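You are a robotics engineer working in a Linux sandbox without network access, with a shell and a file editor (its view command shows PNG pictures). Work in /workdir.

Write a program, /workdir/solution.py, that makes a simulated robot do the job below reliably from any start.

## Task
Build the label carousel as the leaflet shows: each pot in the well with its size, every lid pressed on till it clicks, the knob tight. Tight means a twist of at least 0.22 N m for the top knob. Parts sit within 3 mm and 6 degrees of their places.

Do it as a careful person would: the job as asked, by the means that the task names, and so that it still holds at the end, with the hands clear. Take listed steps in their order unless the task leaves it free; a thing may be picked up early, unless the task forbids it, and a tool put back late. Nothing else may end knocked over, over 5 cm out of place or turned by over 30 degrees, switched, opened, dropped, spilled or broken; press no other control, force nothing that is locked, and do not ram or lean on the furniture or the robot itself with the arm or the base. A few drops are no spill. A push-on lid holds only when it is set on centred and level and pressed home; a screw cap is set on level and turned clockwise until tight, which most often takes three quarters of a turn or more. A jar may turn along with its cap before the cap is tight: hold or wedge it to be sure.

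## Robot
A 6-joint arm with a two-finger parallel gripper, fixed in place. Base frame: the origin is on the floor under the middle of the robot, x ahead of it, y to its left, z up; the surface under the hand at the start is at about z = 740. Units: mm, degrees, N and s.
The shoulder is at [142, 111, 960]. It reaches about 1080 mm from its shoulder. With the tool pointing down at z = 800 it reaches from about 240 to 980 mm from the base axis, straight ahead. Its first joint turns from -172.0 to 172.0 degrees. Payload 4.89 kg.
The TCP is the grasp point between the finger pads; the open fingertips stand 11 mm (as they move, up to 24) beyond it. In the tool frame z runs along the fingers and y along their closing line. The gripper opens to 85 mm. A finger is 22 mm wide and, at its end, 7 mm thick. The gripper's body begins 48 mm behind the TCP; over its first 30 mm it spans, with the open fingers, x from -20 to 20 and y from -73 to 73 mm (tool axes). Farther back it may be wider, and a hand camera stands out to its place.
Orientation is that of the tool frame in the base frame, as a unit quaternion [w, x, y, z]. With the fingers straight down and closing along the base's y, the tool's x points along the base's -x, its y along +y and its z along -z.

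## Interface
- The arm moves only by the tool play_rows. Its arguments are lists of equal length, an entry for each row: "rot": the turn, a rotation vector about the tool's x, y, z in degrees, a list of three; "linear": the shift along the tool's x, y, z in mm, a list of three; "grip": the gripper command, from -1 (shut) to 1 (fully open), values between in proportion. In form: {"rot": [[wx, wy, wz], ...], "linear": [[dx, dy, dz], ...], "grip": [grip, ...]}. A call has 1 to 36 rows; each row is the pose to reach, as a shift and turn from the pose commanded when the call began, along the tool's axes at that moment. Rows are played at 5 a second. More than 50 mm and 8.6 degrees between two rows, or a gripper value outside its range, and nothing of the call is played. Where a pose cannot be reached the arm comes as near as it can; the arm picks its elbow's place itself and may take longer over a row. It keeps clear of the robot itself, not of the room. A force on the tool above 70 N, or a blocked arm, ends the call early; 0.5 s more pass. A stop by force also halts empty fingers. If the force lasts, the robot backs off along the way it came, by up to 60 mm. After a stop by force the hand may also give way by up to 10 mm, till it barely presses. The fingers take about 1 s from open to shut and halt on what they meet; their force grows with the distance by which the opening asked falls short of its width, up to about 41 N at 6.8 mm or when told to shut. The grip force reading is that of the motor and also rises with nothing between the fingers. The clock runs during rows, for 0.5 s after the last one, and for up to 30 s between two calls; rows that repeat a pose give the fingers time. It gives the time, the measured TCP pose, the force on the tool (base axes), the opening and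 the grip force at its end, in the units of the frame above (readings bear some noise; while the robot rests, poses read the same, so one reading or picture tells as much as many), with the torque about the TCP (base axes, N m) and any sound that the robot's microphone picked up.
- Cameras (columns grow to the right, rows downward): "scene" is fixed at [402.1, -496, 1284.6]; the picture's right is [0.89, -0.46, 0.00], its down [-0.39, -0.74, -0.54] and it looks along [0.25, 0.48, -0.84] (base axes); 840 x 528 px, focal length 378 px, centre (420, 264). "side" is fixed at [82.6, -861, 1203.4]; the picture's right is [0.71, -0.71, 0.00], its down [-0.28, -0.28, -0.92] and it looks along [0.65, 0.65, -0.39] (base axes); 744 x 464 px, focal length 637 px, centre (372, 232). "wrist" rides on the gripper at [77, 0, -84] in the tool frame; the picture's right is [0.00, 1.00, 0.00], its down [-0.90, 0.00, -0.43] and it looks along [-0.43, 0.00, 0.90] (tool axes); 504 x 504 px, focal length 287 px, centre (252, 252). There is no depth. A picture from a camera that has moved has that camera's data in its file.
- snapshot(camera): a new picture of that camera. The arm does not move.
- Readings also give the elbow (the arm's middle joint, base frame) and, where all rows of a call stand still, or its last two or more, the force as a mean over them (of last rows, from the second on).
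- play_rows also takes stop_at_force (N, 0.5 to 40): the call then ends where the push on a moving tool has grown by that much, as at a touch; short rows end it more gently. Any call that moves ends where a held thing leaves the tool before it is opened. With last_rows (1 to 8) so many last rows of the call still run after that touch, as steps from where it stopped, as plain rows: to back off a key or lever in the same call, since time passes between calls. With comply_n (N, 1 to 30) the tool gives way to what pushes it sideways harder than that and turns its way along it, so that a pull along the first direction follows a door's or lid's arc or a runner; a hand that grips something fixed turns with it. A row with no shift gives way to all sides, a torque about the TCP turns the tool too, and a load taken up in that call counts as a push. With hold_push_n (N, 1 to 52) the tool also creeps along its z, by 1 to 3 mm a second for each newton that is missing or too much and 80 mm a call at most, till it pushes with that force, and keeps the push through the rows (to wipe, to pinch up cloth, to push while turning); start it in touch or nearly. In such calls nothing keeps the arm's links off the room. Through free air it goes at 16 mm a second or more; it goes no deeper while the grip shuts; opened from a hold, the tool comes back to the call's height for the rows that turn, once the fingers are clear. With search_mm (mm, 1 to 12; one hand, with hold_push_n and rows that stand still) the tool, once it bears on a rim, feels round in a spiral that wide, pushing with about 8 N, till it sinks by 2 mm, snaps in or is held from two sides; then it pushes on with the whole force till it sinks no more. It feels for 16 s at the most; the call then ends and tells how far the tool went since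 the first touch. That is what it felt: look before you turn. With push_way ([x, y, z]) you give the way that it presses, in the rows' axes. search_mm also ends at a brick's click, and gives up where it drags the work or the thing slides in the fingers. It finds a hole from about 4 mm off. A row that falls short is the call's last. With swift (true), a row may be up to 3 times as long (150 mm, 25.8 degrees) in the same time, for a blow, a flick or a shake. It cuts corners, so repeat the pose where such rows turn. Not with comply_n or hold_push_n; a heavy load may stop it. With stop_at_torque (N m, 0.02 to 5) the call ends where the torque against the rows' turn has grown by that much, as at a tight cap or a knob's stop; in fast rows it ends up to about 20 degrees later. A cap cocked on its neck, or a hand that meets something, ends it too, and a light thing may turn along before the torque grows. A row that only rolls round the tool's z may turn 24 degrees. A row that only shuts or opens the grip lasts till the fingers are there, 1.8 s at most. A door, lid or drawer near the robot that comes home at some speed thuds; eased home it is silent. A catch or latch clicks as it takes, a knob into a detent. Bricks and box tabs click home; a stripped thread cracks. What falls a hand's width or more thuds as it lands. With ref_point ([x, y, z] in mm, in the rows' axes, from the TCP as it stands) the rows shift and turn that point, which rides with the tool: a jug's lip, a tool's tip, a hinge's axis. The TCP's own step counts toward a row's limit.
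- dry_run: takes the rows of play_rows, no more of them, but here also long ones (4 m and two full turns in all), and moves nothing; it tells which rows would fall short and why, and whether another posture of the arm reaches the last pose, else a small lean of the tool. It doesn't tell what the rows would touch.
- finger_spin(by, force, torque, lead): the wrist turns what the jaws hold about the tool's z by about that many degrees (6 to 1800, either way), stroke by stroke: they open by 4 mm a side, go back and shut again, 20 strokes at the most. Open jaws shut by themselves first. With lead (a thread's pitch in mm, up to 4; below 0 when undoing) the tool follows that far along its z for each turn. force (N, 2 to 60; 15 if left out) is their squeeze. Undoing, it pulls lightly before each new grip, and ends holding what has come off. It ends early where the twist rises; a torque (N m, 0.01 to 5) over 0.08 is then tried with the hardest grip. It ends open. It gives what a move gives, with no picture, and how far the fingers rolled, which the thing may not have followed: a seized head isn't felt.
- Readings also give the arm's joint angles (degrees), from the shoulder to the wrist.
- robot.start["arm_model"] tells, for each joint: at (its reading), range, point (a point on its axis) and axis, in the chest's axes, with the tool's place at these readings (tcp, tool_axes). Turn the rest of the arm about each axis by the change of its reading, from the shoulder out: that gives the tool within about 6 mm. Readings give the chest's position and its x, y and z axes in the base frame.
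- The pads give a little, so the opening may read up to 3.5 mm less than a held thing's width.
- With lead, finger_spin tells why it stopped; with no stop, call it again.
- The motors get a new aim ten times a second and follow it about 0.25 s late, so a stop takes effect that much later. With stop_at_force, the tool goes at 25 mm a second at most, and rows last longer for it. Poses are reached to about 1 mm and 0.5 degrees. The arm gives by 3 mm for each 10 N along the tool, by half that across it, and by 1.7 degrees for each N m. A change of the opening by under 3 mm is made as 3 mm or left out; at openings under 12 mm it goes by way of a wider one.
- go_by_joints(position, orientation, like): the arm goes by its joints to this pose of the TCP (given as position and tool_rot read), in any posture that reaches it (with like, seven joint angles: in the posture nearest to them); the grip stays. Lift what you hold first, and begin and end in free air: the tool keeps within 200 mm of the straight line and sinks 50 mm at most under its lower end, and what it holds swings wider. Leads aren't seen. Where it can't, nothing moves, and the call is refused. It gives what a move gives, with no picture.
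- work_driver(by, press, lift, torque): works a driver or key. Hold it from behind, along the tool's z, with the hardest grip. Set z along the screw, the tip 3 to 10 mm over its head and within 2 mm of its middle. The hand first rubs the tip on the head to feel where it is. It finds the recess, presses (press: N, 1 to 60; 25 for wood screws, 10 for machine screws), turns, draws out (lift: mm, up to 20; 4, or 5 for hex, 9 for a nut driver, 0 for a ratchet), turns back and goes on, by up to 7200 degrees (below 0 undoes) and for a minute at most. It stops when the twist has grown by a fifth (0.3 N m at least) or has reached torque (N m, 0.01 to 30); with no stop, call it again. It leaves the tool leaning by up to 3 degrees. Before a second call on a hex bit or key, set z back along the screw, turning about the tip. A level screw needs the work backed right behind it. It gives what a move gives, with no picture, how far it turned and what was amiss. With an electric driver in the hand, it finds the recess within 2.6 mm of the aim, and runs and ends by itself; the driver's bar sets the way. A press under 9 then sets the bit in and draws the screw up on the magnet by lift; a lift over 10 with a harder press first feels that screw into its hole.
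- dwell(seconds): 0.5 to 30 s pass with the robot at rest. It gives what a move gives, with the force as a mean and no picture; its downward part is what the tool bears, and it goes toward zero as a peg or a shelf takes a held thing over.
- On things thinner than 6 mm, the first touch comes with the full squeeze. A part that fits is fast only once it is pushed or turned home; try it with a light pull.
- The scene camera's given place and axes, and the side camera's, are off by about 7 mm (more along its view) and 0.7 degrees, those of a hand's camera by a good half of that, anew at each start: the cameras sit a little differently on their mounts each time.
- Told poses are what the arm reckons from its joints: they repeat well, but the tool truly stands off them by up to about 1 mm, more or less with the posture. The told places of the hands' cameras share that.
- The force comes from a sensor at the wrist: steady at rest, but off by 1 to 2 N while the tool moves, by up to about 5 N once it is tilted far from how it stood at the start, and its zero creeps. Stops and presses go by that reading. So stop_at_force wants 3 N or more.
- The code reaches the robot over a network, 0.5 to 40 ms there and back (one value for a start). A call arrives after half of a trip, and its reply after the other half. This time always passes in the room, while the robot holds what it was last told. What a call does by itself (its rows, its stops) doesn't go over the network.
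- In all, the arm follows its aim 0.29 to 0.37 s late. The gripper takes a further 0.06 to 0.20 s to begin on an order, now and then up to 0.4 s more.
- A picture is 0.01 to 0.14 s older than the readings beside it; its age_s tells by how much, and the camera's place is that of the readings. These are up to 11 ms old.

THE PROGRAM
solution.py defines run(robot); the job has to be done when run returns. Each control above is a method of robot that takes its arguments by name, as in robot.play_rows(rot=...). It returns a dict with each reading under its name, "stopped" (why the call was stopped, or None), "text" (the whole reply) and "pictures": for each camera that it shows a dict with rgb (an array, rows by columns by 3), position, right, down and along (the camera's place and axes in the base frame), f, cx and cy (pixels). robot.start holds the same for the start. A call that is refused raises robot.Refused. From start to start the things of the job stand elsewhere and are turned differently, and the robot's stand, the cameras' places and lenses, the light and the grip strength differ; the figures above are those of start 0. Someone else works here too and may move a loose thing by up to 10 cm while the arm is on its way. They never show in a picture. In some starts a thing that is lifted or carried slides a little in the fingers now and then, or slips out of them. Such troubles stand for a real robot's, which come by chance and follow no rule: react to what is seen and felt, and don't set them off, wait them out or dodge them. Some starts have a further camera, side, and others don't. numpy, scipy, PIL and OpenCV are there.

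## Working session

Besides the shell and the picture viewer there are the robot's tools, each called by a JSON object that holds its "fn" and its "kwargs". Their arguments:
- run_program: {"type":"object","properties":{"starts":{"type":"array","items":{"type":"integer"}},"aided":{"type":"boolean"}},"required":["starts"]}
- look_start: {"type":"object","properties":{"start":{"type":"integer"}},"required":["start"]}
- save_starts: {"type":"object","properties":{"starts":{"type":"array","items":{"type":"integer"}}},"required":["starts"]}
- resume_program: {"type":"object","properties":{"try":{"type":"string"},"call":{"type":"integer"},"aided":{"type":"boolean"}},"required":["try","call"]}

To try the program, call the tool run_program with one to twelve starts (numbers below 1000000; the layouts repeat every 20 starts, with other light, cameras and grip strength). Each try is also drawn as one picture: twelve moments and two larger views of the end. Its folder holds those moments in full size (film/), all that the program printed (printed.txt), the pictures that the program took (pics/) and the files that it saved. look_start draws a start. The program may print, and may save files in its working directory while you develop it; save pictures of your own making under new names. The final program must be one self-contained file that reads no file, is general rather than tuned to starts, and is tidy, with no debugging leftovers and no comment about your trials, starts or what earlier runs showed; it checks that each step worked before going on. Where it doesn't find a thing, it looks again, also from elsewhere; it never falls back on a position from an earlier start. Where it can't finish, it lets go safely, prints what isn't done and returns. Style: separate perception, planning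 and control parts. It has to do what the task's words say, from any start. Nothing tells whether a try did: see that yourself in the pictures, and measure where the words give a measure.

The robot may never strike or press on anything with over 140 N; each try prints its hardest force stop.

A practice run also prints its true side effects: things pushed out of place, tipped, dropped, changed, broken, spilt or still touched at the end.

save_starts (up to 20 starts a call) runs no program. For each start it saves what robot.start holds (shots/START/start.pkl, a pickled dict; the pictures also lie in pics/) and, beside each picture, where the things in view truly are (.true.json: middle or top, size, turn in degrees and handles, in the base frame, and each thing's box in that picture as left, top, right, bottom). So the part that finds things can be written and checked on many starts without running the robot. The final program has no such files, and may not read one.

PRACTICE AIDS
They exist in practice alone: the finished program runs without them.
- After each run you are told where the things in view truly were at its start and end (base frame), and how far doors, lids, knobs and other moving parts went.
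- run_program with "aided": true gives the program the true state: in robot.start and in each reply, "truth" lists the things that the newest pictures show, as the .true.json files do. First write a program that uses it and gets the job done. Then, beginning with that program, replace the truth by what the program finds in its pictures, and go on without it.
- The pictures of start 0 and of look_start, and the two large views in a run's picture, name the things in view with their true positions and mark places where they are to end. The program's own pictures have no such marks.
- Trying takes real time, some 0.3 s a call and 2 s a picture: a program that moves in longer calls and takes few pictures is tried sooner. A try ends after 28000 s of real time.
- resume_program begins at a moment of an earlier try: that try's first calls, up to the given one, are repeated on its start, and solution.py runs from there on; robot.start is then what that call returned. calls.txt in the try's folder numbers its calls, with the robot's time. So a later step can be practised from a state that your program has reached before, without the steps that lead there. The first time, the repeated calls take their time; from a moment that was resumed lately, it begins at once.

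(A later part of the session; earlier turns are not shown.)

```bash
cd /workdir && cat src/a_head.py src/b_perception.py
```

```text
"""Builds the label carousel in the order of its leaflet.

Lengths are in mm, angles in degrees, forces in N. The pose of a part is the array
[x, y, z, turn, tilt about x, tilt about y] of the middle of its underside, in the base frame.
The pose of the hand is that of its TCP, with z up along the fingers and x away from its camera.

    PERCEPTION  finds the parts in pictures by fitting their outlines
    PLANNING    chooses views, grasps and routes
    CONTROL     moves the arm and feels
    THE JOB     takes the leaflet's steps and checks each of them
"""
from collections import namedtuple
from copy import copy
from dataclasses import dataclass
from functools import partial

import cv2
import numpy as np
from scipy.optimize import least_squares
from scipy.spatial.transform import Rotation

# ======================================================================================
# THE KIT AND THE HAND
# ======================================================================================

TABLE_Z = 740.0
TRAY_FLOOR, TRAY_RIM, TRAY_HALF_SIZE = 4.0, 10.0, (124.0, 130.0)

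# Wells counter-clockwise; a pot's band has the colour of the well with its size.
LOWER_WELLS = ("red", "yellow", "green", "blue")
UPPER_WELLS = ("teal", "orange", "purple", "pink")
# colour: hue, half width of its range of hues, saturation
COLOURS = {"red": (2, 14, 0.76), "orange": (24, 11, 0.85), "yellow": (48, 12, 0.85), "green": (128, 26, 0.55),
           "teal": (182, 20, 0.70), "blue": (221, 18, 0.73), "purple": (268, 24, 0.56), "pink": (340, 18, 0.42),
           "brass": (41, 14, 0.72)}

PLATE_RADIUS, WELL_CIRCLE, WELL_RADIUS, WELL_DEPTH = 85.0, 56.0, 27.2, 8.0
FOOT_PLATE, TIER_PLATE = 14.0, 4.0
# Heights on the post, from the underside of the foot.
TIER_SEAT, COLLAR_SEAT, KNOB_SEAT, THREAD_START, STUD_TOP = 65.5, 109.5, 118.0, 123.4, 128.0
LID_SEAT = 29.0
THREAD_PITCH = 1.25

# radius: where the fingers take it; grip_height: of the fingertips over its underside;
# slack: of the open fingers on each side; squeeze: opening asked below its width
Kind = namedtuple("Kind", "name radius height grip_height slack squeeze")
POT = Kind("pot", 23.0, 36.0, 16.0, 7.0, 6.0)
LID = Kind("lid", 26.5, 10.0, 2.8, 5.0, 6.5)
TIER = Kind("tier", 13.5, 44.0, 18.0, 9.0, 12.0)
COLLAR = Kind("collar", 13.5, 9.0, 2.6, 7.0, 6.5)
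KNOB = Kind("knob", 17.2, 23.0, 5.0, 7.0, 8.0)

FULL_OPENING = 85.0
POINTING_DOWN = np.diag([-1.0, 1.0, -1.0])
UP = np.array([0.0, 0.0, 1.0])


def unit(angle):
    """The level unit vector(s) at an azimuth."""
    a = np.radians(angle)
    return np.stack([np.cos(a), np.sin(a), np.zeros_like(a)], axis=-1)


def azimuth(vector):
    return float(np.degrees(np.arctan2(vector[1], vector[0])))


def wrap(angle, period=360.0):
    return (angle + period / 2) % period - period / 2


def level_distance(a, b):
    return float(np.hypot(a[0] - b[0], a[1] - b[1]))


def turn_by(vector):
    """The rotation matrix of a rotation vector."""
    return cv2.Rodrigues(np.radians(np.asarray(vector, float)))[0]


def turn_vector(matrix):
    return Rotation.from_matrix(matrix).as_rotvec(degrees=True)


def pose_at(point, turn=0.0):
    return np.array([*point[:3], turn, 0.0, 0.0], float)


def axes_of(pose):
    return turn_by([pose[4], pose[5], 0]) @ turn_by([0, 0, pose[3]])


def pose_from(point, axes):
    swing = np.cross(UP, axes[:, 2])
    sine = np.linalg.norm(swing)
    tilt = swing * np.degrees(np.arctan2(sine, axes[2, 2])) / max(sine, 1e-9)
    return np.array([*point, azimuth(turn_by(-tilt) @ axes[:, 0]), tilt[0], tilt[1]])


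def compose(frame, pose):
    """A pose that is given in a frame, in the axes in which that frame is given."""
    axes = axes_of(frame)
    return pose_from(frame[:3] + axes @ pose[:3], axes @ axes_of(pose))


def inverse(pose):
    axes = axes_of(pose).T
    return pose_from(-axes @ pose[:3], axes)


def raised(pose, by):
    return pose + np.array([0.0, 0.0, by, 0.0, 0.0, 0.0])


def turned_to(pose, turn):
    return np.array([*pose[:3], turn, *pose[4:]])


def tilt_of(pose):
    return float(np.hypot(pose[4], pose[5]))


def well_offset(index):
    """The middle of a well in the axes of its plate."""
    return WELL_CIRCLE * unit(45.0 + 90.0 * index)


def fingertip_depth(opening):
    """How far the fingertips stand beyond the TCP; they swing on links."""
    return 11.2 + 0.93 * (np.sqrt(57.15 ** 2 - (opening / 2 - 5.0) ** 2) - 43.1)


# ======================================================================================
# PERCEPTION
# ======================================================================================

ALL_ROUND, NEAR_SIDE, FAR_SIDE = 0, 1, -1
FAINTEST_EDGE = 0.07
FAIR_SUPPORT, GOOD_SUPPORT = 0.5, 0.68

# An upright cylinder that hides what lies behind it and is in the fingers' way.
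Solid = namedtuple("Solid", "x y radius bottom top")
Sighting = namedtuple("Sighting", "pose support")
Match = namedtuple("Match", "index pixels normals expected")


class Outline:
    """Points on the level circles that a part shows as edges.

    Across each edge one channel of the picture falls: outward (fall=1) or inward (fall=-1).
    """

    def __init__(self, *rings):
        self.points, self.outward, self.fall, self.side, self.channel = (
            np.concatenate(column) for column in zip(*rings))

    @staticmethod
    def ring(radius, height, channel, fall=1, side=ALL_ROUND, centre=(0.0, 0.0, 0.0), count=48):
        outward = unit((np.arange(count) + 0.5) * 360.0 / count)
        return (np.asarray(centre) + radius * outward + height * UP, outward,
                np.full(count, fall), np.full(count, side), np.full(count, channel, dtype="U8"))


def pot_outline(colour):
    return Outline(Outline.ring(22.85, 4.0, colour, 1, NEAR_SIDE, count=64),
                   Outline.ring(22.9, 26.2, colour, -1, NEAR_SIDE, count=64),
                   Outline.ring(22.0, 35.2, "light", -1, NEAR_SIDE))


def wells_outline(colours, plate):
    rings = []
    for index, colour in enumerate(colours):
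        rings += [Outline.ring(27.5, plate + 7.2, colour, 1, ALL_ROUND, well_offset(index)),
                  Outline.ring(26.7, plate, colour, 1, NEAR_SIDE, well_offset(index))]
    return Outline(*rings)


def tray_outline(count=24):
    sides = []
    for outward, (half_depth, half_width) in zip(unit(np.arange(4) * 90.0), 2 * [TRAY_HALF_SIZE, TRAY_HALF_SIZE[::-1]]):
        along = np.linspace(-0.92, 0.92, count)[:, None] * half_width * np.cross(UP, outward)
        sides.append((half_depth * outward + along + TRAY_RIM * UP, np.tile(outward, (count, 1)),
                      np.full(count, -1), np.full(count, ALL_ROUND), np.full(count, "light", dtype="U8")))
    return Outline(*sides)


def disc_outline(plate):
    return Outline(Outline.ring(PLATE_RADIUS, plate - 2.0, "light", -1, count=40))


LID_OUTLINE = Outline(Outline.ring(25.9, 9.7, "light", 1, FAR_SIDE, count=64), Outline.ring(17.6, 10.5, "light", -1),
                      Outline.ring(25.7, -0.3, "light", 1, NEAR_SIDE, count=32))
COLLAR_OUTLINE = Outline(Outline.ring(13.5, 9.0, "brass"), Outline.ring(4.5, 9.0, "brass", -1, NEAR_SIDE, count=20))
KNOB_OUTLINE = Outline(Outline.ring(17.0, 21.0, "light", -1, FAR_SIDE, count=64),
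                       Outline.ring(17.0, 2.0, "light", -1, NEAR_SIDE, count=64))
FOOT_OUTLINE = wells_outline(LOWER_WELLS, FOOT_PLATE)
TIER_OUTLINE = wells_outline(UPPER_WELLS, TIER_PLATE)
TRAY_OUTLINE = tray_outline()


class Lens:
    """What the program learns of a camera: its colour cast and how it truly sits on its mount."""

    def __init__(self):
        self.gains = None
        self.mount = np.zeros(6)


def neutral_gains(rgb):
    """Gains that make the greater part of a picture (table, walls) a middle grey."""
    pixels = rgb[::4, ::4].reshape(-1, 3).astype(np.float32) + 1.0
    brightness = pixels.mean(axis=1, keepdims=True)
    lit = brightness[:, 0] >= np.percentile(brightness, 35)
    return 0.5 / (np.median(pixels[lit] / brightness[lit], axis=0) * np.median(brightness[lit]))


def camera_pose(data):
    """The told place and axes of the camera that took a picture."""
    axes = Rotation.from_matrix(np.array([data["right"], data["down"], data["along"]]).T).as_matrix()
    return np.array(data["position"], float), axes


class Picture:
    def __init__(self, data, lens, on_hand=None, opening=None):
        """For the hand camera, on_hand is its place and axes in the hand's frame."""
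        self.raw, self.lens, self.on_hand, self.opening = data["rgb"], lens, on_hand, opening
        self.told_eye, self.told_axes = camera_pose(data)
        self.focal, self.centre = float(data["f"]), np.array([data["cx"], data["cy"]]) - 0.5
        self.size = np.array(self.raw.shape[1::-1])
        self._images = {}

    def in_hand(self):
        """The same picture, with the hand's frame in place of the base frame."""
        twin = copy(self)
        twin.told_eye, twin.told_axes = self.on_hand
        return twin

    def hand_pose(self):
        axes = self.told_axes @ self.on_hand[1].T
        return pose_from(self.told_eye - axes @ self.on_hand[0], axes)

    def camera(self):
        mount = self.lens.mount
        return self.told_eye + self.told_axes @ mount[:3], self.told_axes @ turn_by(mount[3:])

    def project(self, points):
        eye, axes = self.camera()
        local = (points - eye.astype(points.dtype)) @ axes.astype(points.dtype)
        return local[..., :2] / np.maximum(local[..., 2:], 1.0) * self.focal + self.centre.astype(points.dtype)

    def on_level(self, pixels, z):
        """Where the rays of these pixels meet a level plane."""
        eye, axes = self.camera()
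        rays = np.column_stack([(pixels - self.centre) / self.focal, np.ones(len(pixels))]) @ axes.T
        return eye + rays * (z - eye[2]) / np.minimum(rays[:, 2:], -1e-3)

    def image(self, name):
        """A channel: "light", "ambient", "hsv", "free" or the amount of one of the COLOURS."""
        if name not in self._images:
            self._images[name] = self._make_image(name)
        return self._images[name]

    def _make_image(self, name):
        if name == "free":
            return self._free_of_hand()
        if name == "ambient":
            return cv2.GaussianBlur(self.image("hsv")[..., 2], (0, 0), 2.5) + 0.1
        if name in COLOURS:
            hue, saturation, value = cv2.split(self.image("hsv"))
            middle, width, _ = COLOURS[name]
            return saturation * value * np.clip(2.0 - 1.3 * np.abs(wrap(hue - middle)) / width, 0.0, 1.0)
        gains = neutral_gains(self.raw) if self.lens.gains is None else self.lens.gains
        rgb = cv2.GaussianBlur(self.raw.astype(np.float32), (0, 0), 0.6) * gains.astype(np.float32)
        return rgb.mean(axis=2) if name == "light" else cv2.cvtColor(rgb, cv2.COLOR_RGB2HSV)

    def _free_of_hand(self):
        free = np.ones(self.raw.shape[:2], np.uint8)
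        if self.on_hand is not None:
            half, tip = self.opening / 2, -fingertip_depth(self.opening)
            pad = [(x, y, z) for x in (-12.0, 12.0) for y, z in
                   ((half - 0.5, tip - 1), (half + 8.5, tip - 1), (half - 0.5, tip + 40), (half + 17, tip + 36))]
            links = [(x, y, z) for x in (-20.0, 20.0) for y, z in
                     ((half + 3, tip + 40), (half + 30, tip + 36), (5.0, 68.0), (75.0, 68.0))]
            palm = [(x, y, z) for x in (-33.0, 30.0) for y in (0.0, 45.0) for z in (58.0, 80.0)]
            for corners in (pad, links, palm):
                for side in (1, -1):
                    pixels = self.in_hand().project(np.array(corners) * [1, side, 1])
                    cv2.fillConvexPoly(free, cv2.convexHull(np.round(pixels).astype(np.int32)), 0)
        free[:3] = free[-3:] = free[:, :3] = free[:, -3:] = 0
        return free

    def sample(self, name, pixels, interpolation=cv2.INTER_LINEAR):
        """Values of a channel at a table (rows x columns x 2) of pixel positions."""
        return cv2.remap(self.image(name), pixels.astype(np.float32), None, interpolation)

    def is_free(self, pixels):
        return self.sample("free", pixels, cv2.INTER_NEAREST) > 0


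def hidden(points, eye, solids):
    """Which points lie behind one of the solids, seen from an eye above them; a solid's own rim shows."""
    result = np.zeros(points.shape[:-1], bool)
    ray = eye - points
    run = np.maximum(ray[..., 0] ** 2 + ray[..., 1] ** 2, 1e-9)
    for solid in solids:
        first = np.maximum((solid.bottom - points[..., 2]) / ray[..., 2], 0.0)
        last = (solid.top - 2.5 - points[..., 2]) / ray[..., 2]
        dx, dy = solid.x - points[..., 0], solid.y - points[..., 1]
        nearest = np.clip((dx * ray[..., 0] + dy * ray[..., 1]) / run, first, last)
        miss = np.hypot(nearest * ray[..., 0] - dx, nearest * ray[..., 1] - dy)
        result |= (last > first) & (miss < solid.radius - 0.8)
    return result


def facing(outline, points, outward, eye):
    """Which points of an outline lie on the side of the part on which they show."""
    ray = eye - points
    return (outline.side == ALL_ROUND) | (outline.side * np.sum(ray * outward, axis=-1) > 0)


def contrast_scores(picture, outline, places, turn=0.0, solids=(), stride=1):
    """For the upright part at each place, how well the picture shows its edges: 1 at best."""
    eye, _ = picture.camera()
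    axes = turn_by([0, 0, turn])
    total, seen, wanted = np.zeros((3, len(places)))
    places = places.astype(np.float32)[:, None]
    step = np.linalg.norm(places - eye, axis=-1, keepdims=True).astype(np.float32) * (2.0 / picture.focal)
    for name in np.unique(outline.channel):
        index = np.flatnonzero(outline.channel == name)[::stride]
        outward = (outline.outward[index] @ axes.T).astype(np.float32)
        points = places + (outline.points[index] @ axes.T).astype(np.float32)
        across = step * (outward * outline.fall[index, None].astype(np.float32))
        high, low = picture.project(points - across), picture.project(points + across)
        towards = np.sum((eye.astype(np.float32) - points) * outward, axis=-1)
        shown = (outline.side[index] == ALL_ROUND) | (outline.side[index] * towards > 0)
        shown &= ~hidden(points, eye, solids)
        usable = shown & picture.is_free(low)
        contrast = (picture.sample(name, high) - picture.sample(name, low)) / (picture.sample("ambient", high) + 1e-3)
        total += np.sum(np.clip(contrast / 0.2, -1.0, 1.0) * usable, axis=1)
        seen += usable.sum(axis=1)
        wanted += shown.sum(axis=1)
    return total / np.maximum(np.maximum(seen, 0.7 * wanted), 0.2 * len(outline.points) / stride)


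def likely_places(picture, outline, z, count, near=None, within=400.0, apart=15.0):
    """The places on a level at which the picture best shows the upright part."""
    height = outline.points[:, 2].mean()
    columns, rows = np.meshgrid(np.arange(0, picture.size[0], 2.5), np.arange(0, picture.size[1], 2.5))
    places = picture.on_level(np.column_stack([columns.ravel(), rows.ravel()]), z + height) - height * UP
    centre = picture.camera()[0] if near is None else near
    places = places[np.hypot(*(places - centre[:3])[:, :2].T) < within]
    if len(places) == 0:
        return []
    chunks = np.array_split(places, len(places) // 20000 + 1)
    rough = np.concatenate([contrast_scores(picture, outline, chunk, stride=5) for chunk in chunks])
    places = places[np.argsort(-rough)[:2500]]
    scores = contrast_scores(picture, outline, places)
    found = []
    while len(found) < count and scores.max() > 0.25:
        found.append(places[np.argmax(scores)])
        scores[np.hypot(*(places - found[-1])[:, :2].T) < apart] = -1.0
    return found


def match_edges(picture, outline, pose, reach, solids):
    """Looks for each visible point's edge along its normal, up to reach pixels away."""
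    eye, _ = picture.camera()
    axes = axes_of(pose)
    points, outward = pose[:3] + outline.points @ axes.T, outline.outward @ axes.T
    pixels = picture.project(points)
    along = picture.project(points + 0.1 * np.cross(axes[:, 2], outward)) - pixels
    normals = along[:, ::-1] * [1, -1] / np.maximum(np.linalg.norm(along, axis=1, keepdims=True), 1e-9)
    outside = np.sum(normals * (picture.project(points + 0.1 * outward) - pixels), axis=1)
    normals *= (np.sign(outside) * outline.fall)[:, None]
    shown = facing(outline, points, outward, eye) & ~hidden(points, eye, solids)
    usable = shown & picture.is_free(pixels[:, None] + normals[:, None] * [[-2.0], [2.0]]).all(axis=1)

    offsets = np.arange(-reach - 1.5, reach + 1.51, 0.5)
    lines = pixels[:, None] + normals[:, None] * offsets[:, None]
    profiles = np.zeros(lines.shape[:2])
    for name in np.unique(outline.channel):
        profiles[outline.channel == name] = picture.sample(name, lines[outline.channel == name])
    drop = (profiles[:, :-4] - profiles[:, 4:]) / (picture.sample("ambient", pixels[:, None]) + 1e-3)
    before, here, after, offsets = drop[:, :-2], drop[:, 1:-1], drop[:, 2:], offsets[3:-3]
    peaks = (here >= before) & (here > after) & (here > FAINTEST_EDGE) & picture.is_free(lines[:, 3:-3])
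    merit = peaks * np.minimum(here, 0.5) / (1.0 + (offsets / reach) ** 2)
    index = np.flatnonzero(usable & peaks.any(axis=1))
    best = merit[index].argmax(axis=1)
    before, here, after = before[index, best], here[index, best], after[index, best]
    shift = offsets[best] + 0.25 * (before - after) / (before - 2 * here + after)
    expected = max(usable.sum(), 0.5 * shown.sum(), 0.12 * len(shown))
    return Match(index, pixels[index] + normals[index] * shift[:, None], normals[index], expected)


def edge_errors(picture, outline, pose, match):
    pixels = picture.project(pose[:3] + outline.points[match.index] @ axes_of(pose).T)
    return np.sum((pixels - match.pixels) * match.normals, axis=1)


def fit(pictures, outline, pose, spread, solids=(), reaches=(5, 3, 2), mount_spread=np.zeros(6)):
    """Fits a pose to the edges in the pictures.

    spread tells how far each number of the pose may be off (0: it is known). With mount_spread the
    camera's mount is fitted as well. The support is the share of the outline that was found.
    """
    lens = pictures[0].lens
    start, spread = np.r_[pose, lens.mount], np.r_[spread, mount_spread]
    free = spread > 0

    def unpack(steps):
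        values = start.copy()
        values[free] += steps * spread[free]
        lens.mount = values[6:]
        return values[:6]

    def errors(steps, matches):
        trial = unpack(steps)
        return np.concatenate([edge_errors(p, outline, trial, m) for p, m in zip(pictures, matches)])

    def robust_errors(steps, matches, scale):
        e = errors(steps, matches)
        return np.r_[np.sign(e) * scale * np.sqrt(np.log1p((e / scale) ** 2)), steps]

    steps = np.zeros(free.sum())
    for reach in reaches:
        matches = [match_edges(p, outline, unpack(steps), reach, solids) for p in pictures]
        steps = least_squares(robust_errors, steps, args=(matches, 0.3 * reach), method="lm", max_nfev=150,
                              xtol=1e-4, ftol=1e-4).x
    support = np.sum(np.abs(errors(steps, matches)) < 1.2) / sum(m.expected for m in matches)
    return Sighting(unpack(steps), float(support))


def band_colour(picture, pose):
    """The name of the colour of a pot's band, or None where too little of it shows."""
    eye, _ = picture.camera()
    axes = axes_of(pose)
    outward = unit(np.arange(0.0, 360.0, 6.0)) @ axes.T
    points = pose[:3] + POT.radius * outward + np.arange(10.0, 25.0, 2.0)[:, None, None] * axes[:, 2]
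    ray = eye - points
    pixels = picture.project(points)
    shown = np.sum(ray * outward, axis=-1) > 0.12 * np.linalg.norm(ray, axis=-1)
    hsv = picture.sample("hsv", pixels, cv2.INTER_NEAREST)[shown & picture.is_free(pixels)]
    hsv = hsv[(hsv[:, 1] > 0.25) & (hsv[:, 2] > 0.08)]
    if len(hsv) < 20:
        return None
    middle = azimuth(unit(hsv[:, 0]).sum(axis=0))
    hue, saturation = middle + np.median(wrap(hsv[:, 0] - middle)), np.percentile(hsv[:, 1], 65)

    def difference(name):
        return np.hypot(wrap(hue - COLOURS[name][0]) / COLOURS[name][1], (saturation - COLOURS[name][2]) / 0.25)
    return min(LOWER_WELLS + UPPER_WELLS, key=difference)


def find_plate(picture, outline, plate, z, near=None, within=400.0, blockers=lambda pose: ()):
    """The best sighting of the foot or the tier: its disc gives the place, its wells the turn."""
    best, best_score = None, 0.18
    shifts = 4.0 * np.array([(x, y, 0) for x in range(-2, 3) for y in range(-2, 3)])
    for place in likely_places(picture, disc_outline(plate), z, 6, near, within, apart=25.0):
        for turn in np.arange(0.0, 360.0, 5.0):
            scores = contrast_scores(picture, outline, place + shifts, turn, blockers(pose_at(place, turn)), 2)
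            if scores.max() > best_score:
                best, best_score = pose_at(place + shifts[scores.argmax()], wrap(turn)), scores.max()
    if best is None:
        return None
    return fit([picture], outline, best, (8, 8, 4, 5, 0, 0), blockers(best), reaches=(6, 4, 2, 2))
```

```bash
cd /workdir && cat src/b_world.py src/c_planning.py
```

```text
def cylinder(pose, radius, bottom, top, offset=(0.0, 0.0, 0.0)):
    """The solid round a piece of a part, which may be tilted."""
    x, y, z = pose[:3] + axes_of(pose) @ (np.asarray(offset) + (bottom + top) / 2 * UP)
    half = (top - bottom) / 2 + radius * np.sin(np.radians(min(tilt_of(pose), 90.0)))
    return Solid(x, y, radius, z - half, z + half)


def plate_solids(pose, plate):
    return [cylinder(pose, PLATE_RADIUS, 0.0, plate)] + [
        cylinder(pose, WELL_RADIUS, plate, plate + WELL_DEPTH, well_offset(index)) for index in range(4)]


def foot_solids(pose):
    return plate_solids(pose, FOOT_PLATE) + [cylinder(pose, 12.5, 0.0, TIER_SEAT), cylinder(pose, 6.0, 0.0, STUD_TOP)]


@dataclass(eq=False)
class Part:
    kind: Kind
    outline: Outline
    colour: str = ""
    pose: np.ndarray = None  # where it was last seen or felt
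    sure: bool = False       # it has not been missed there since
    seat: np.ndarray = None  # its pose in the foot's frame, once it is built in

    def __str__(self):
        return f"{self.colour} {self.kind.name}".strip()

    def solids(self, pose):
        body = [cylinder(pose, self.kind.radius, 0.0, self.kind.height)]
        return body + plate_solids(pose, TIER_PLATE) if self.kind is TIER else body

    def spread(self, level, height=0.0, tilt=0.0):
        """How far its pose may be off, for a fit; only the tier has a turn."""
        return level, level, height, level * (self.kind is TIER), tilt, tilt


class Bench:
    """Where the things are, as far as the pictures have shown."""

    def __init__(self):
        self.foot = None
        self.lid_tray = None
        self.pots = {colour: Part(POT, pot_outline(colour), colour) for colour in LOWER_WELLS + UPPER_WELLS}
        self.lids = [Part(LID, LID_OUTLINE) for _ in self.pots]
        self.tier = Part(TIER, TIER_OUTLINE)
        self.collar = Part(COLLAR, COLLAR_OUTLINE)
        self.knob = Part(KNOB, KNOB_OUTLINE)
        self.parts = [self.tier, *self.pots.values(), *self.lids, self.collar, self.knob]

    @property
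    def table(self):
        return self.foot[2]

    def loose(self):
        return [part for part in self.parts if part.seat is None]

    def carousel_solids(self, foot, without=None):
        built = [part for part in self.parts if part.seat is not None and part is not without]
        return foot_solids(foot) + [solid for part in built for solid in part.solids(compose(foot, part.seat))]

    def solids(self, without=None, sure_only=False):
        known = [part for part in self.loose() if part.pose is not None and part is not without]
        return self.carousel_solids(self.foot, without) + [
            solid for part in known if part.sure or not sure_only for solid in part.solids(part.pose)]

    def obstacles(self, without=None):
        if self.lid_tray is None:
            return self.solids(without)
        rim = self.lid_tray[:3] + (TRAY_OUTLINE.points - 2.5 * TRAY_OUTLINE.outward) @ axes_of(self.lid_tray).T
        return self.solids(without) + [Solid(x, y, 3.0, self.table, z + 2.0) for x, y, z in rim]

    def move_foot(self, pose):
        self.foot = pose
        for part in self.parts:
            if part.seat is not None:
                part.pose = compose(pose, part.seat)

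    def top_plate(self):
        """Outline, thickness and height over the table of the carousel's uppermost plate."""
        if self.tier.seat is None:
            return FOOT_OUTLINE, FOOT_PLATE, 0.0
        return TIER_OUTLINE, TIER_PLATE, self.tier.seat[2]

    def track_carousel(self, picture):
        """Follows a small shift of the carousel; False if it does not show where it stood."""
        outline, _, height = self.top_plate()
        sighting = fit([picture], outline, raised(self.foot, height), (2, 2, 0, 2, 0, 0), self.solids(sure_only=True))
        if sighting.support < 0.45:
            return False
        if level_distance(sighting.pose, self.foot) > 1.0 or abs(wrap(sighting.pose[3] - self.foot[3])) > 0.8:
            self.move_foot(raised(sighting.pose, -height))
        return True

    def search_carousel(self, picture):
        outline, plate, height = self.top_plate()
        sighting = find_plate(picture, outline, plate, self.table + height, self.foot, 250.0,
                              lambda pose: self.carousel_solids(raised(pose, -height)))
        if sighting is None or sighting.support < FAIR_SUPPORT:
            return False
        self.move_foot(pose_at([*sighting.pose[:2], self.table], sighting.pose[3]))
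        return True

    def in_view(self, picture, part):
        """Whether a part would show well in the picture if it were where it was last seen."""
        eye, axes = picture.camera(), axes_of(part.pose)
        points = part.pose[:3] + part.outline.points @ axes.T
        points = points[facing(part.outline, points, part.outline.outward @ axes.T, eye[0])]
        if part.kind is POT and level_distance(eye[0], part.pose) < 0.22 * (eye[0][2] - part.pose[2]):
            return False
        free = picture.is_free(picture.project(points)[:, None])[:, 0]
        return np.mean(free & ~hidden(points, eye[0], self.solids(part, sure_only=True))) > 0.65

    def update(self, picture):
        """Checks the loose parts in view, and looks for those that are missing."""
        for part in self.loose():
            if part.pose is not None and self.in_view(picture, part):
                sighting = fit([picture], part.outline, part.pose, part.spread(3), self.solids(part, sure_only=True))
                part.sure = sighting.support > FAIR_SUPPORT and self.is_plausible(picture, part, sighting.pose)
                if part.sure:
                    part.pose = sighting.pose
        for part in sorted(self.loose(), key=lambda part: part.pose is not None):
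            if not part.sure:
                self.search(picture, part, [self.table + TRAY_FLOOR * (part.kind is not TIER)])

    def search(self, picture, part, levels, height=2.0, tilt=0.0):
        """Looks for a part anywhere on these levels; it may be off them by a height and a tilt."""
        if part.kind is TIER:
            found = [find_plate(picture, TIER_OUTLINE, TIER_PLATE, z) for z in levels]
            poses = [sighting.pose for sighting in found if sighting is not None]
        else:
            poses = [pose_at(place) for z in levels for place in likely_places(picture, part.outline, z, 12)]
        solids = self.solids(part, sure_only=True)
        sightings = [fit([picture], part.outline, pose, part.spread(5, height, tilt), solids, (4, 3, 2))
                     for pose in poses if part.kind is POT or not self.is_explained(picture, part, pose)]
        for sighting in sorted(sightings, key=lambda s: -s.support):
            if sighting.support > GOOD_SUPPORT and self.is_plausible(picture, part, sighting.pose):
                part.pose, part.sure = sighting.pose, True
                return True
        return False

    def is_explained(self, picture, part, pose):
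        """Whether another part shows at that spot of the picture and could be mistaken for this one."""
        alike = (POT, LID) if part.kind is KNOB else (part.kind,)
        eye, top = picture.camera()[0], raised(pose, part.kind.height)[:3]
        ray = (top - eye) / np.linalg.norm(top - eye)
        return any(np.linalg.norm(np.cross(raised(other.pose, other.kind.height)[:3] - eye, ray)) < 0.8 * other.kind.radius
                   for other in self.parts if other is not part and other.sure and other.kind in alike)

    def is_plausible(self, picture, part, pose):
        if part.kind is POT:
            return band_colour(picture, pose) == part.colour
        return not self.is_explained(picture, part, pose)

    def find_lid_tray(self, picture):
        contents = [part.pose for part in self.lids + [self.collar] if part.sure]
        if len(contents) < 5:
            return
        middle = np.median(contents, axis=0)
        sightings = [fit([picture], TRAY_OUTLINE, pose_at([*middle[:2], self.table], self.foot[3] + turn),
                         (8, 8, 0, 5, 0, 0), reaches=(10, 5, 2)) for turn in (-8, 0, 8)]
        best = max(sightings, key=lambda s: s.support)
        if best.support > GOOD_SUPPORT:
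            self.lid_tray = best.pose

    def settled(self, pose):
        """A fitted pose, put flat on the table or a tray's floor if it is all but there."""
        if tilt_of(pose) > 4.0:
            return pose
        level = min((self.table, self.table + TRAY_FLOOR), key=lambda z: abs(z - pose[2]))
        return pose_at([*pose[:2], level if abs(level - pose[2]) < 2.5 else pose[2]], pose[3])

    def measure(self, pictures, part):
        """Fits a loose part to pictures from different places; False if they do not agree on it."""
        solids = self.solids(part, sure_only=True)
        pose = fit(pictures, part.outline, part.pose, part.spread(4, 4, 5), solids, (8, 4, 2)).pose
        sighting = fit(pictures, part.outline, self.settled(pose), part.spread(2), solids, (3, 2))
        latest = fit(pictures[-1:], part.outline, sighting.pose, part.spread(1), solids, (2,))
        part.sure = latest.support > FAIR_SUPPORT
        if part.sure:
            part.pose = latest.pose
        return part.sure


def pose_in_hand(picture, part, expected):
    """Fits a held part: it can slide along the pads and pitch between them."""
    spread = (5, 0.4, 5, 2 * (part.kind is TIER), 0.5, 6)
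    return fit([picture.in_hand()], part.outline, expected, spread, reaches=(12, 6, 3, 2))


def shift_in_picture(picture, outline, before, after):
    """By how many pixels an outline has moved between two poses."""
    first, second = (picture.project(pose[:3] + outline.points @ axes_of(pose).T) for pose in (before, after))
    return float(np.linalg.norm(second - first, axis=1).mean())


class Eyes:
    """Takes the pictures."""

    def __init__(self, robot):
        self.robot = robot
        self.lenses = {name: Lens() for name in robot.start["pictures"]}
        self.mounts = []

    def fixed_pictures(self):
        for name in self.lenses:
            if name != "wrist":
                yield Picture(self.robot.snapshot(camera=name)["pictures"][name], self.lenses[name])

    def hand_picture(self, hand, opening):
        data = self.robot.snapshot(camera="wrist")["pictures"]["wrist"]
        eye, axes = camera_pose(data)
        self.mounts.append(axes_of(hand).T @ np.column_stack([axes, eye - hand[:3]]))
        mount = np.mean(self.mounts, axis=0)
        return Picture(data, self.lenses["wrist"], (mount[:, 3], Rotation.from_matrix(mount[:, :3]).as_matrix()), opening)

    def forget_calibration(self):
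        self.lenses["wrist"] = Lens()

    def calibrate(self, pictures, foot):
        """Learns the hand camera's colour cast and true mount from pictures of the foot."""
        lens = self.lenses["wrist"]
        lens.gains = np.median([neutral_gains(picture.raw) for picture in pictures], axis=0)
        return fit(pictures, FOOT_OUTLINE, foot, (10, 10, 2, 5, 0, 0), foot_solids(foot), (12, 8, 4, 2, 2),
                   mount_spread=(4, 4, 4, 0.7, 0.7, 0.7))


# ======================================================================================
# PLANNING
# ======================================================================================

ARM_AXIS = np.array([60.0, 0.0, 960.0])
ARM_SIDE_OFFSET, WRIST_LENGTH, WRIST_OFFSET, ARM_SPAN = 134.0, 242.0, 100.0, 800.0
WRIST_RANGE = 160.0
VIEW_ANGLE = 28.0
ROOM_BESIDE, ROOM_BELOW = 8.0, 12.0

Grasp = namedtuple("Grasp", "pose opening hover")


def arm_heading(point):
    """The azimuth of the plane in which the arm reaches to a point."""
    reach = max(level_distance(point, ARM_AXIS), ARM_SIDE_OFFSET)
    return azimuth(point[:3] - ARM_AXIS) - np.degrees(np.arcsin(ARM_SIDE_OFFSET / reach))


def unwound(pose):
    """The same pose of the hand, with its turn counted so that the wrist stays within its range."""
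    heading = arm_heading(pose)
    return turned_to(pose, heading + wrap(pose[3] - heading))


def is_reachable(pose):
    along_hand = axes_of(pose)[:, 2]
    wrist = pose[:3] + WRIST_LENGTH * along_hand
    sideways = unit(arm_heading(wrist) + 90.0)
    outward = np.cross(sideways, along_hand)
    forearm_end = wrist - WRIST_OFFSET * outward / np.linalg.norm(outward)
    return np.linalg.norm(forearm_end - ARM_AXIS - ARM_SIDE_OFFSET * sideways) < ARM_SPAN


def within_reach(pose):
    """The pose, drawn towards the robot as far as the arm needs."""
    pose = pose.copy()
    for _ in range(200):
        if is_reachable(pose):
            break
        pose[:3] -= 2.0 * unit(azimuth(pose[:3] - ARM_AXIS))
    return pose


def view_of(point, turn, height, pitch=0.0):
    """A pose of the hand, about that high over a point, from which its camera sees the point aslant."""
    behind = (height + 84.0) * np.tan(np.radians(VIEW_ANGLE)) - 77.0
    orbit = compose(pose_at(point, turn), np.array([0.0, 0.0, 0.0, 0.0, 0.0, -pitch]))
    return within_reach(compose(orbit, pose_at([-behind, 0.0, height])))


def calibration_views(foot):
    wells, heading = raised(foot, FOOT_PLATE + WELL_DEPTH)[:3], arm_heading(foot)
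    aside = [wells + 45.0 * unit(foot[3]) + 70.0 * side * unit(foot[3] + 90.0) for side in (1, -1)]
    return [view_of(wells, heading - 80.0, 150.0), view_of(wells, heading + 130.0, 150.0),
            view_of(wells, foot[3], 150.0, 20.0), view_of(wells, foot[3], 150.0, -25.0),
            view_of(aside[0], foot[3], 170.0), view_of(aside[1], foot[3], 170.0)]


def survey_views(foot):
    """Views of the table on both sides of the carousel and behind it, then farther out."""
    places = [(60, -250), (215, 0), (60, 250), (150, 300), (-30, 300), (-60, 0), (-30, -300), (150, -300),
              (240, -150), (40, -440), (40, 420)]
    return [view_of(compose(foot, pose_at([x, y, 0.0])), foot[3], 230.0) for x, y in places]


def search_views(place, foot):
    """Views of a place from several sides, then of the whole table."""
    near = [view_of(place, foot[3] + turn, height) for turn, height in ((0, 150), (-60, 200), (50, 200))]
    return near + sorted(survey_views(foot), key=lambda view: level_distance(view, place))


def hand_shape(opening, load=()):
    """The hand and the solids that it carries, as rows of x, y, height of the underside and radius."""
    half, tip = opening / 2, -fingertip_depth(opening)
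    finger = [(x, half + 3.5, tip, 3.8) for x in (-7.5, 0.0, 7.5)]
    finger += [(x, half + 6.0, tip + 12.0, 6.5) for x in (-5.0, 5.0)]
    finger += [(x, half + 17.0, tip + 36.0, 13.0) for x in (-7.0, 7.0)] + [(0.0, 52.0, 42.0, 24.0)]
    body = [(0.0, 0.0, 46.0, 42.0), (-77.0, 0.0, 60.0, 25.0), (46.0, 0.0, 75.0, 24.0)]
    carried = [(solid.x, solid.y, solid.bottom, solid.radius) for solid in load]
    return np.array(finger + [(x, -y, z, r) for x, y, z, r in finger] + body + carried)


def gaps_and_heights(pose, shape, obstacles):
    """For each piece of the hand and each obstacle: the level gap, and the piece's height over it."""
    pieces, obstacles = pose[:3] + shape[:, :3] @ axes_of(pose).T, np.asarray(obstacles)
    gaps = np.linalg.norm(pieces[:, None, :2] - obstacles[:, :2], axis=-1) - shape[:, 3:] - obstacles[:, 2]
    return gaps, pieces[:, 2:] - obstacles[:, 4]


def room_at(pose, shape, obstacles):
    """The least gap beside the hand as it comes straight down to a pose."""
    gaps, heights = gaps_and_heights(pose, shape, obstacles)
    return np.min(gaps[heights < 1.0], initial=100.0)


def free_height(pose, shape, obstacles):
    """The least height of the TCP at which the hand passes safely over this place."""
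    gaps, heights = gaps_and_heights(pose, shape, obstacles)
    return pose[2] + ROOM_BELOW - np.min(heights[gaps < ROOM_BESIDE], initial=1000.0)


def steps_between(start, goal, stride, turn_stride=8.0):
    """Evenly spaced poses of the hand, the goal the last of them."""
    change = goal - start
    count = max(np.linalg.norm(change[:3]) / stride, np.linalg.norm(change[3:]) / turn_stride, 1.0)
    return list(np.linspace(start, goal, int(np.ceil(count)) + 1)[1:])


def plan_route(start, goal, shape, obstacles, post):
    """Corners of a short, low way: up, across (round the post if that pays) and down."""
    start, goal, obstacles = unwound(start), unwound(goal), np.array(obstacles)
    detours = [start[:3]] + [post[:3] + radius * unit(angle) for radius in (80, 125) for angle in range(0, 360, 30)]
    best, best_cost = None, np.inf
    for via in [[]] + [[np.array([*place[:2], *goal[2:]])] for place in detours]:
        corners = [start, *via, goal]
        length = sum(level_distance(a, b) for a, b in zip(corners, corners[1:])) + 60.0 * len(via)
        if length + 2.5 * max(start[2], goal[2]) >= best_cost or not all(map(is_reachable, via)):
            continue
        poses = [pose for a, b in zip(corners, corners[1:]) for pose in steps_between(a, b, 8.0)]
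        height = max(free_height(pose, shape, obstacles) for pose in poses)
        cost = length + 2.5 * max(height, start[2], goal[2])
        if cost < best_cost:
            best, best_cost = [within_reach(raised(c, max(height - c[2], 0.0))) for c in corners], cost
    return best + [goal]


def grasp_pose(part, turn, lean):
    """The hand round a part; leaning, it takes the part by the lower corners of its pads."""
    kind = part.kind
    pad = np.array([-6.0 if lean else 0.0, 0.0, -fingertip_depth(2 * kind.radius)])
    contact = np.array([0.0, 0.0, kind.grip_height + 5.0 * np.sin(np.radians(lean)), 0.0, 0.0, -lean])
    return compose(compose(turned_to(part.pose, turn), contact), pose_at(-pad))


def plan_grasp(part, obstacles, wanted_turn, failed_turns=()):
    """The grasp with room for the fingers that is nearest to upright and to the wanted turn."""
    kind, heading, obstacles = part.kind, arm_heading(part.pose), np.array(obstacles)
    turns = part.pose[3] + np.arange(-20.0, 21.0, 10.0) if kind is TIER else wanted_turn + np.arange(-180.0, 180.0, 7.5)
    best, best_merit = None, -np.inf
    for lean in (0.0, 12.0, 18.0, 24.0, 30.0):
        for turn in turns[np.abs(wrap(turns - heading)) < WRIST_RANGE]:
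            pose = grasp_pose(part, turn, lean)
            hover = raised(pose, kind.height - kind.grip_height + 14.0)
            if not is_reachable(hover):
                continue
            cost = 0.02 * abs(wrap(turn - wanted_turn)) + (8.0 + 0.2 * lean) * (lean > 0)
            cost += 6.0 * sum(abs(wrap(turn - failed, 180.0)) < 25.0 for failed in failed_turns)
            for slack in (kind.slack, 3.5):
                opening = 2 * (kind.radius + slack)
                merit = min(room_at(pose, hand_shape(opening), obstacles), slack) - cost
                if merit > best_merit:
                    best, best_merit = Grasp(pose, opening, hover), merit
    return best


def spare_place(part, places, obstacles):
    """Of places where parts have stood, the nearest with room for this one and within easy reach."""
    def merit(place):
        room = min(level_distance(place, solid) - solid.radius for solid in obstacles if solid.top > place[2] + 1.0)
        room -= max(solid.radius for solid in part.solids(place))
        return min(room, 12.0) - 0.01 * level_distance(place, part.pose)
    return max((place for place in places if is_reachable(pose_at(place[:3] + 150.0 * UP))), key=merit, default=None)
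```

```bash
cd /workdir && cat src/d_control.py
```

```text
# ======================================================================================
# CONTROL
# ======================================================================================

QUICK, CAREFUL, SLOW, GENTLE = 42.0, 25.0, 5.0, 2.2  # mm from row to row
ROWS_PER_CALL = 20
STIFFNESS = 2.0
TOUCH = 4.0


class Setback(Exception):
    """Something went wrong that another attempt may mend."""


class Arm:
    def __init__(self, robot):
        self.robot = robot
        self.reading = robot.start
        self.aim = self.pose
        self.opening = self.gap
        self.heard = ""

    @property
    def pose(self):
        w, x, y, z = self.reading["tool_rot"]
        return unwound(pose_from(self.reading["position"], Rotation.from_quat([x, y, z, w]).as_matrix() @ POINTING_DOWN))

    @property
    def gap(self):
        return self.reading["finger_gap"]

    @property
    def lift(self):
        """The upward force on the hand."""
        return self.reading.get("mean force", self.reading["wrist_force"])[2]

    def grips(self, width):
        """Whether the fingers have halted on something about that wide."""
        return self.opening + 1.3 < self.gap < width + 3.0 and self.gap > width - 5.5

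    def accept(self, reading):
        self.reading = reading
        self.heard += " ".join(line for line in reading["text"].splitlines() if line.startswith("heard"))

    def play(self, poses, **options):
        """Plays poses as rows; tells why the call ended early, if it did."""
        axes = axes_of(self.aim) @ POINTING_DOWN
        self.accept(self.robot.play_rows(
            rot=[turn_vector(axes.T @ axes_of(pose) @ POINTING_DOWN).tolist() for pose in poses],
            linear=[(axes.T @ (pose[:3] - self.aim[:3])).tolist() for pose in poses],
            grip=[float(np.clip(2 * self.opening / FULL_OPENING - 1, -1, 1))] * len(poses), **options))
        self.aim = self.pose if self.reading["stopped"] else poses[-1]
        return self.reading["stopped"]

    def follow(self, corners, stride, **options):
        poses, last = [], self.aim
        for corner in map(unwound, corners):
            if np.abs(corner - last).max() > 0.05:
                poses += steps_between(last, corner, stride) + [corner]
                last = corner
        poses.append(last)
        for rows in np.array_split(poses, -(-len(poses) // ROWS_PER_CALL)):
            if self.play(list(rows), **options):
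                break
        return self.reading["stopped"]

    def move(self, *corners, stride=QUICK):
        """Moves through free air."""
        stopped = self.follow(corners, stride)
        if stopped:
            raise Setback(f"the move was stopped ({stopped})")
        error = self.pose - self.aim
        self.aim = self.aim + np.where(np.abs(error) > 2.0, 1.0, 0.3) * error

    def feel_to(self, *corners, stride=GENTLE):
        """Moves slowly; True if it ended at a touch."""
        return bool(self.follow(corners, stride, stop_at_force=TOUCH))

    def bear_down(self, lowest):
        """Goes straight down until the hand bears on something for good; False if it meets nothing."""
        unloaded = self.lift
        for _ in range(4):
            if not self.feel_to(raised(lowest, self.aim[2] - lowest[2]), lowest):
                break
            self.play([raised(self.aim, -2.5)] * 2)
            if self.lift > unloaded + 2.0:
                self.play([raised(self.aim, 2.3)])
                return True
        return False

    def set_opening(self, opening):
        self.opening = opening
        self.play([self.aim])

    def push(self, force, rows, **options):
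        """Presses down with a force, then eases off; gives the pose while it pressed."""
        unloaded = self.lift
        self.play([self.aim] * rows, hold_push_n=force, **options)
        pressed = self.aim = self.pose
        self.play([raised(pressed, max(self.lift - unloaded, 0.0) / STIFFNESS)] * 2)
        self.aim = self.pose
        return pressed

    def roll_down(self, by):
        """Turns the hand clockwise under a light push, to start a thread."""
        self.play(steps_between(self.aim, turned_to(self.aim, self.aim[3] - by), CAREFUL, 20.0), hold_push_n=4)
        self.aim = self.pose

    def spin(self, by, torque):
        """Screws down what is between the fingers; True if the twist rose to the torque."""
        self.accept(self.robot.finger_spin(by=by, force=30, torque=torque, lead=THREAD_PITCH))
        self.aim, self.opening = self.pose, self.gap
        return "rose to the torque" in self.reading["text"]
```

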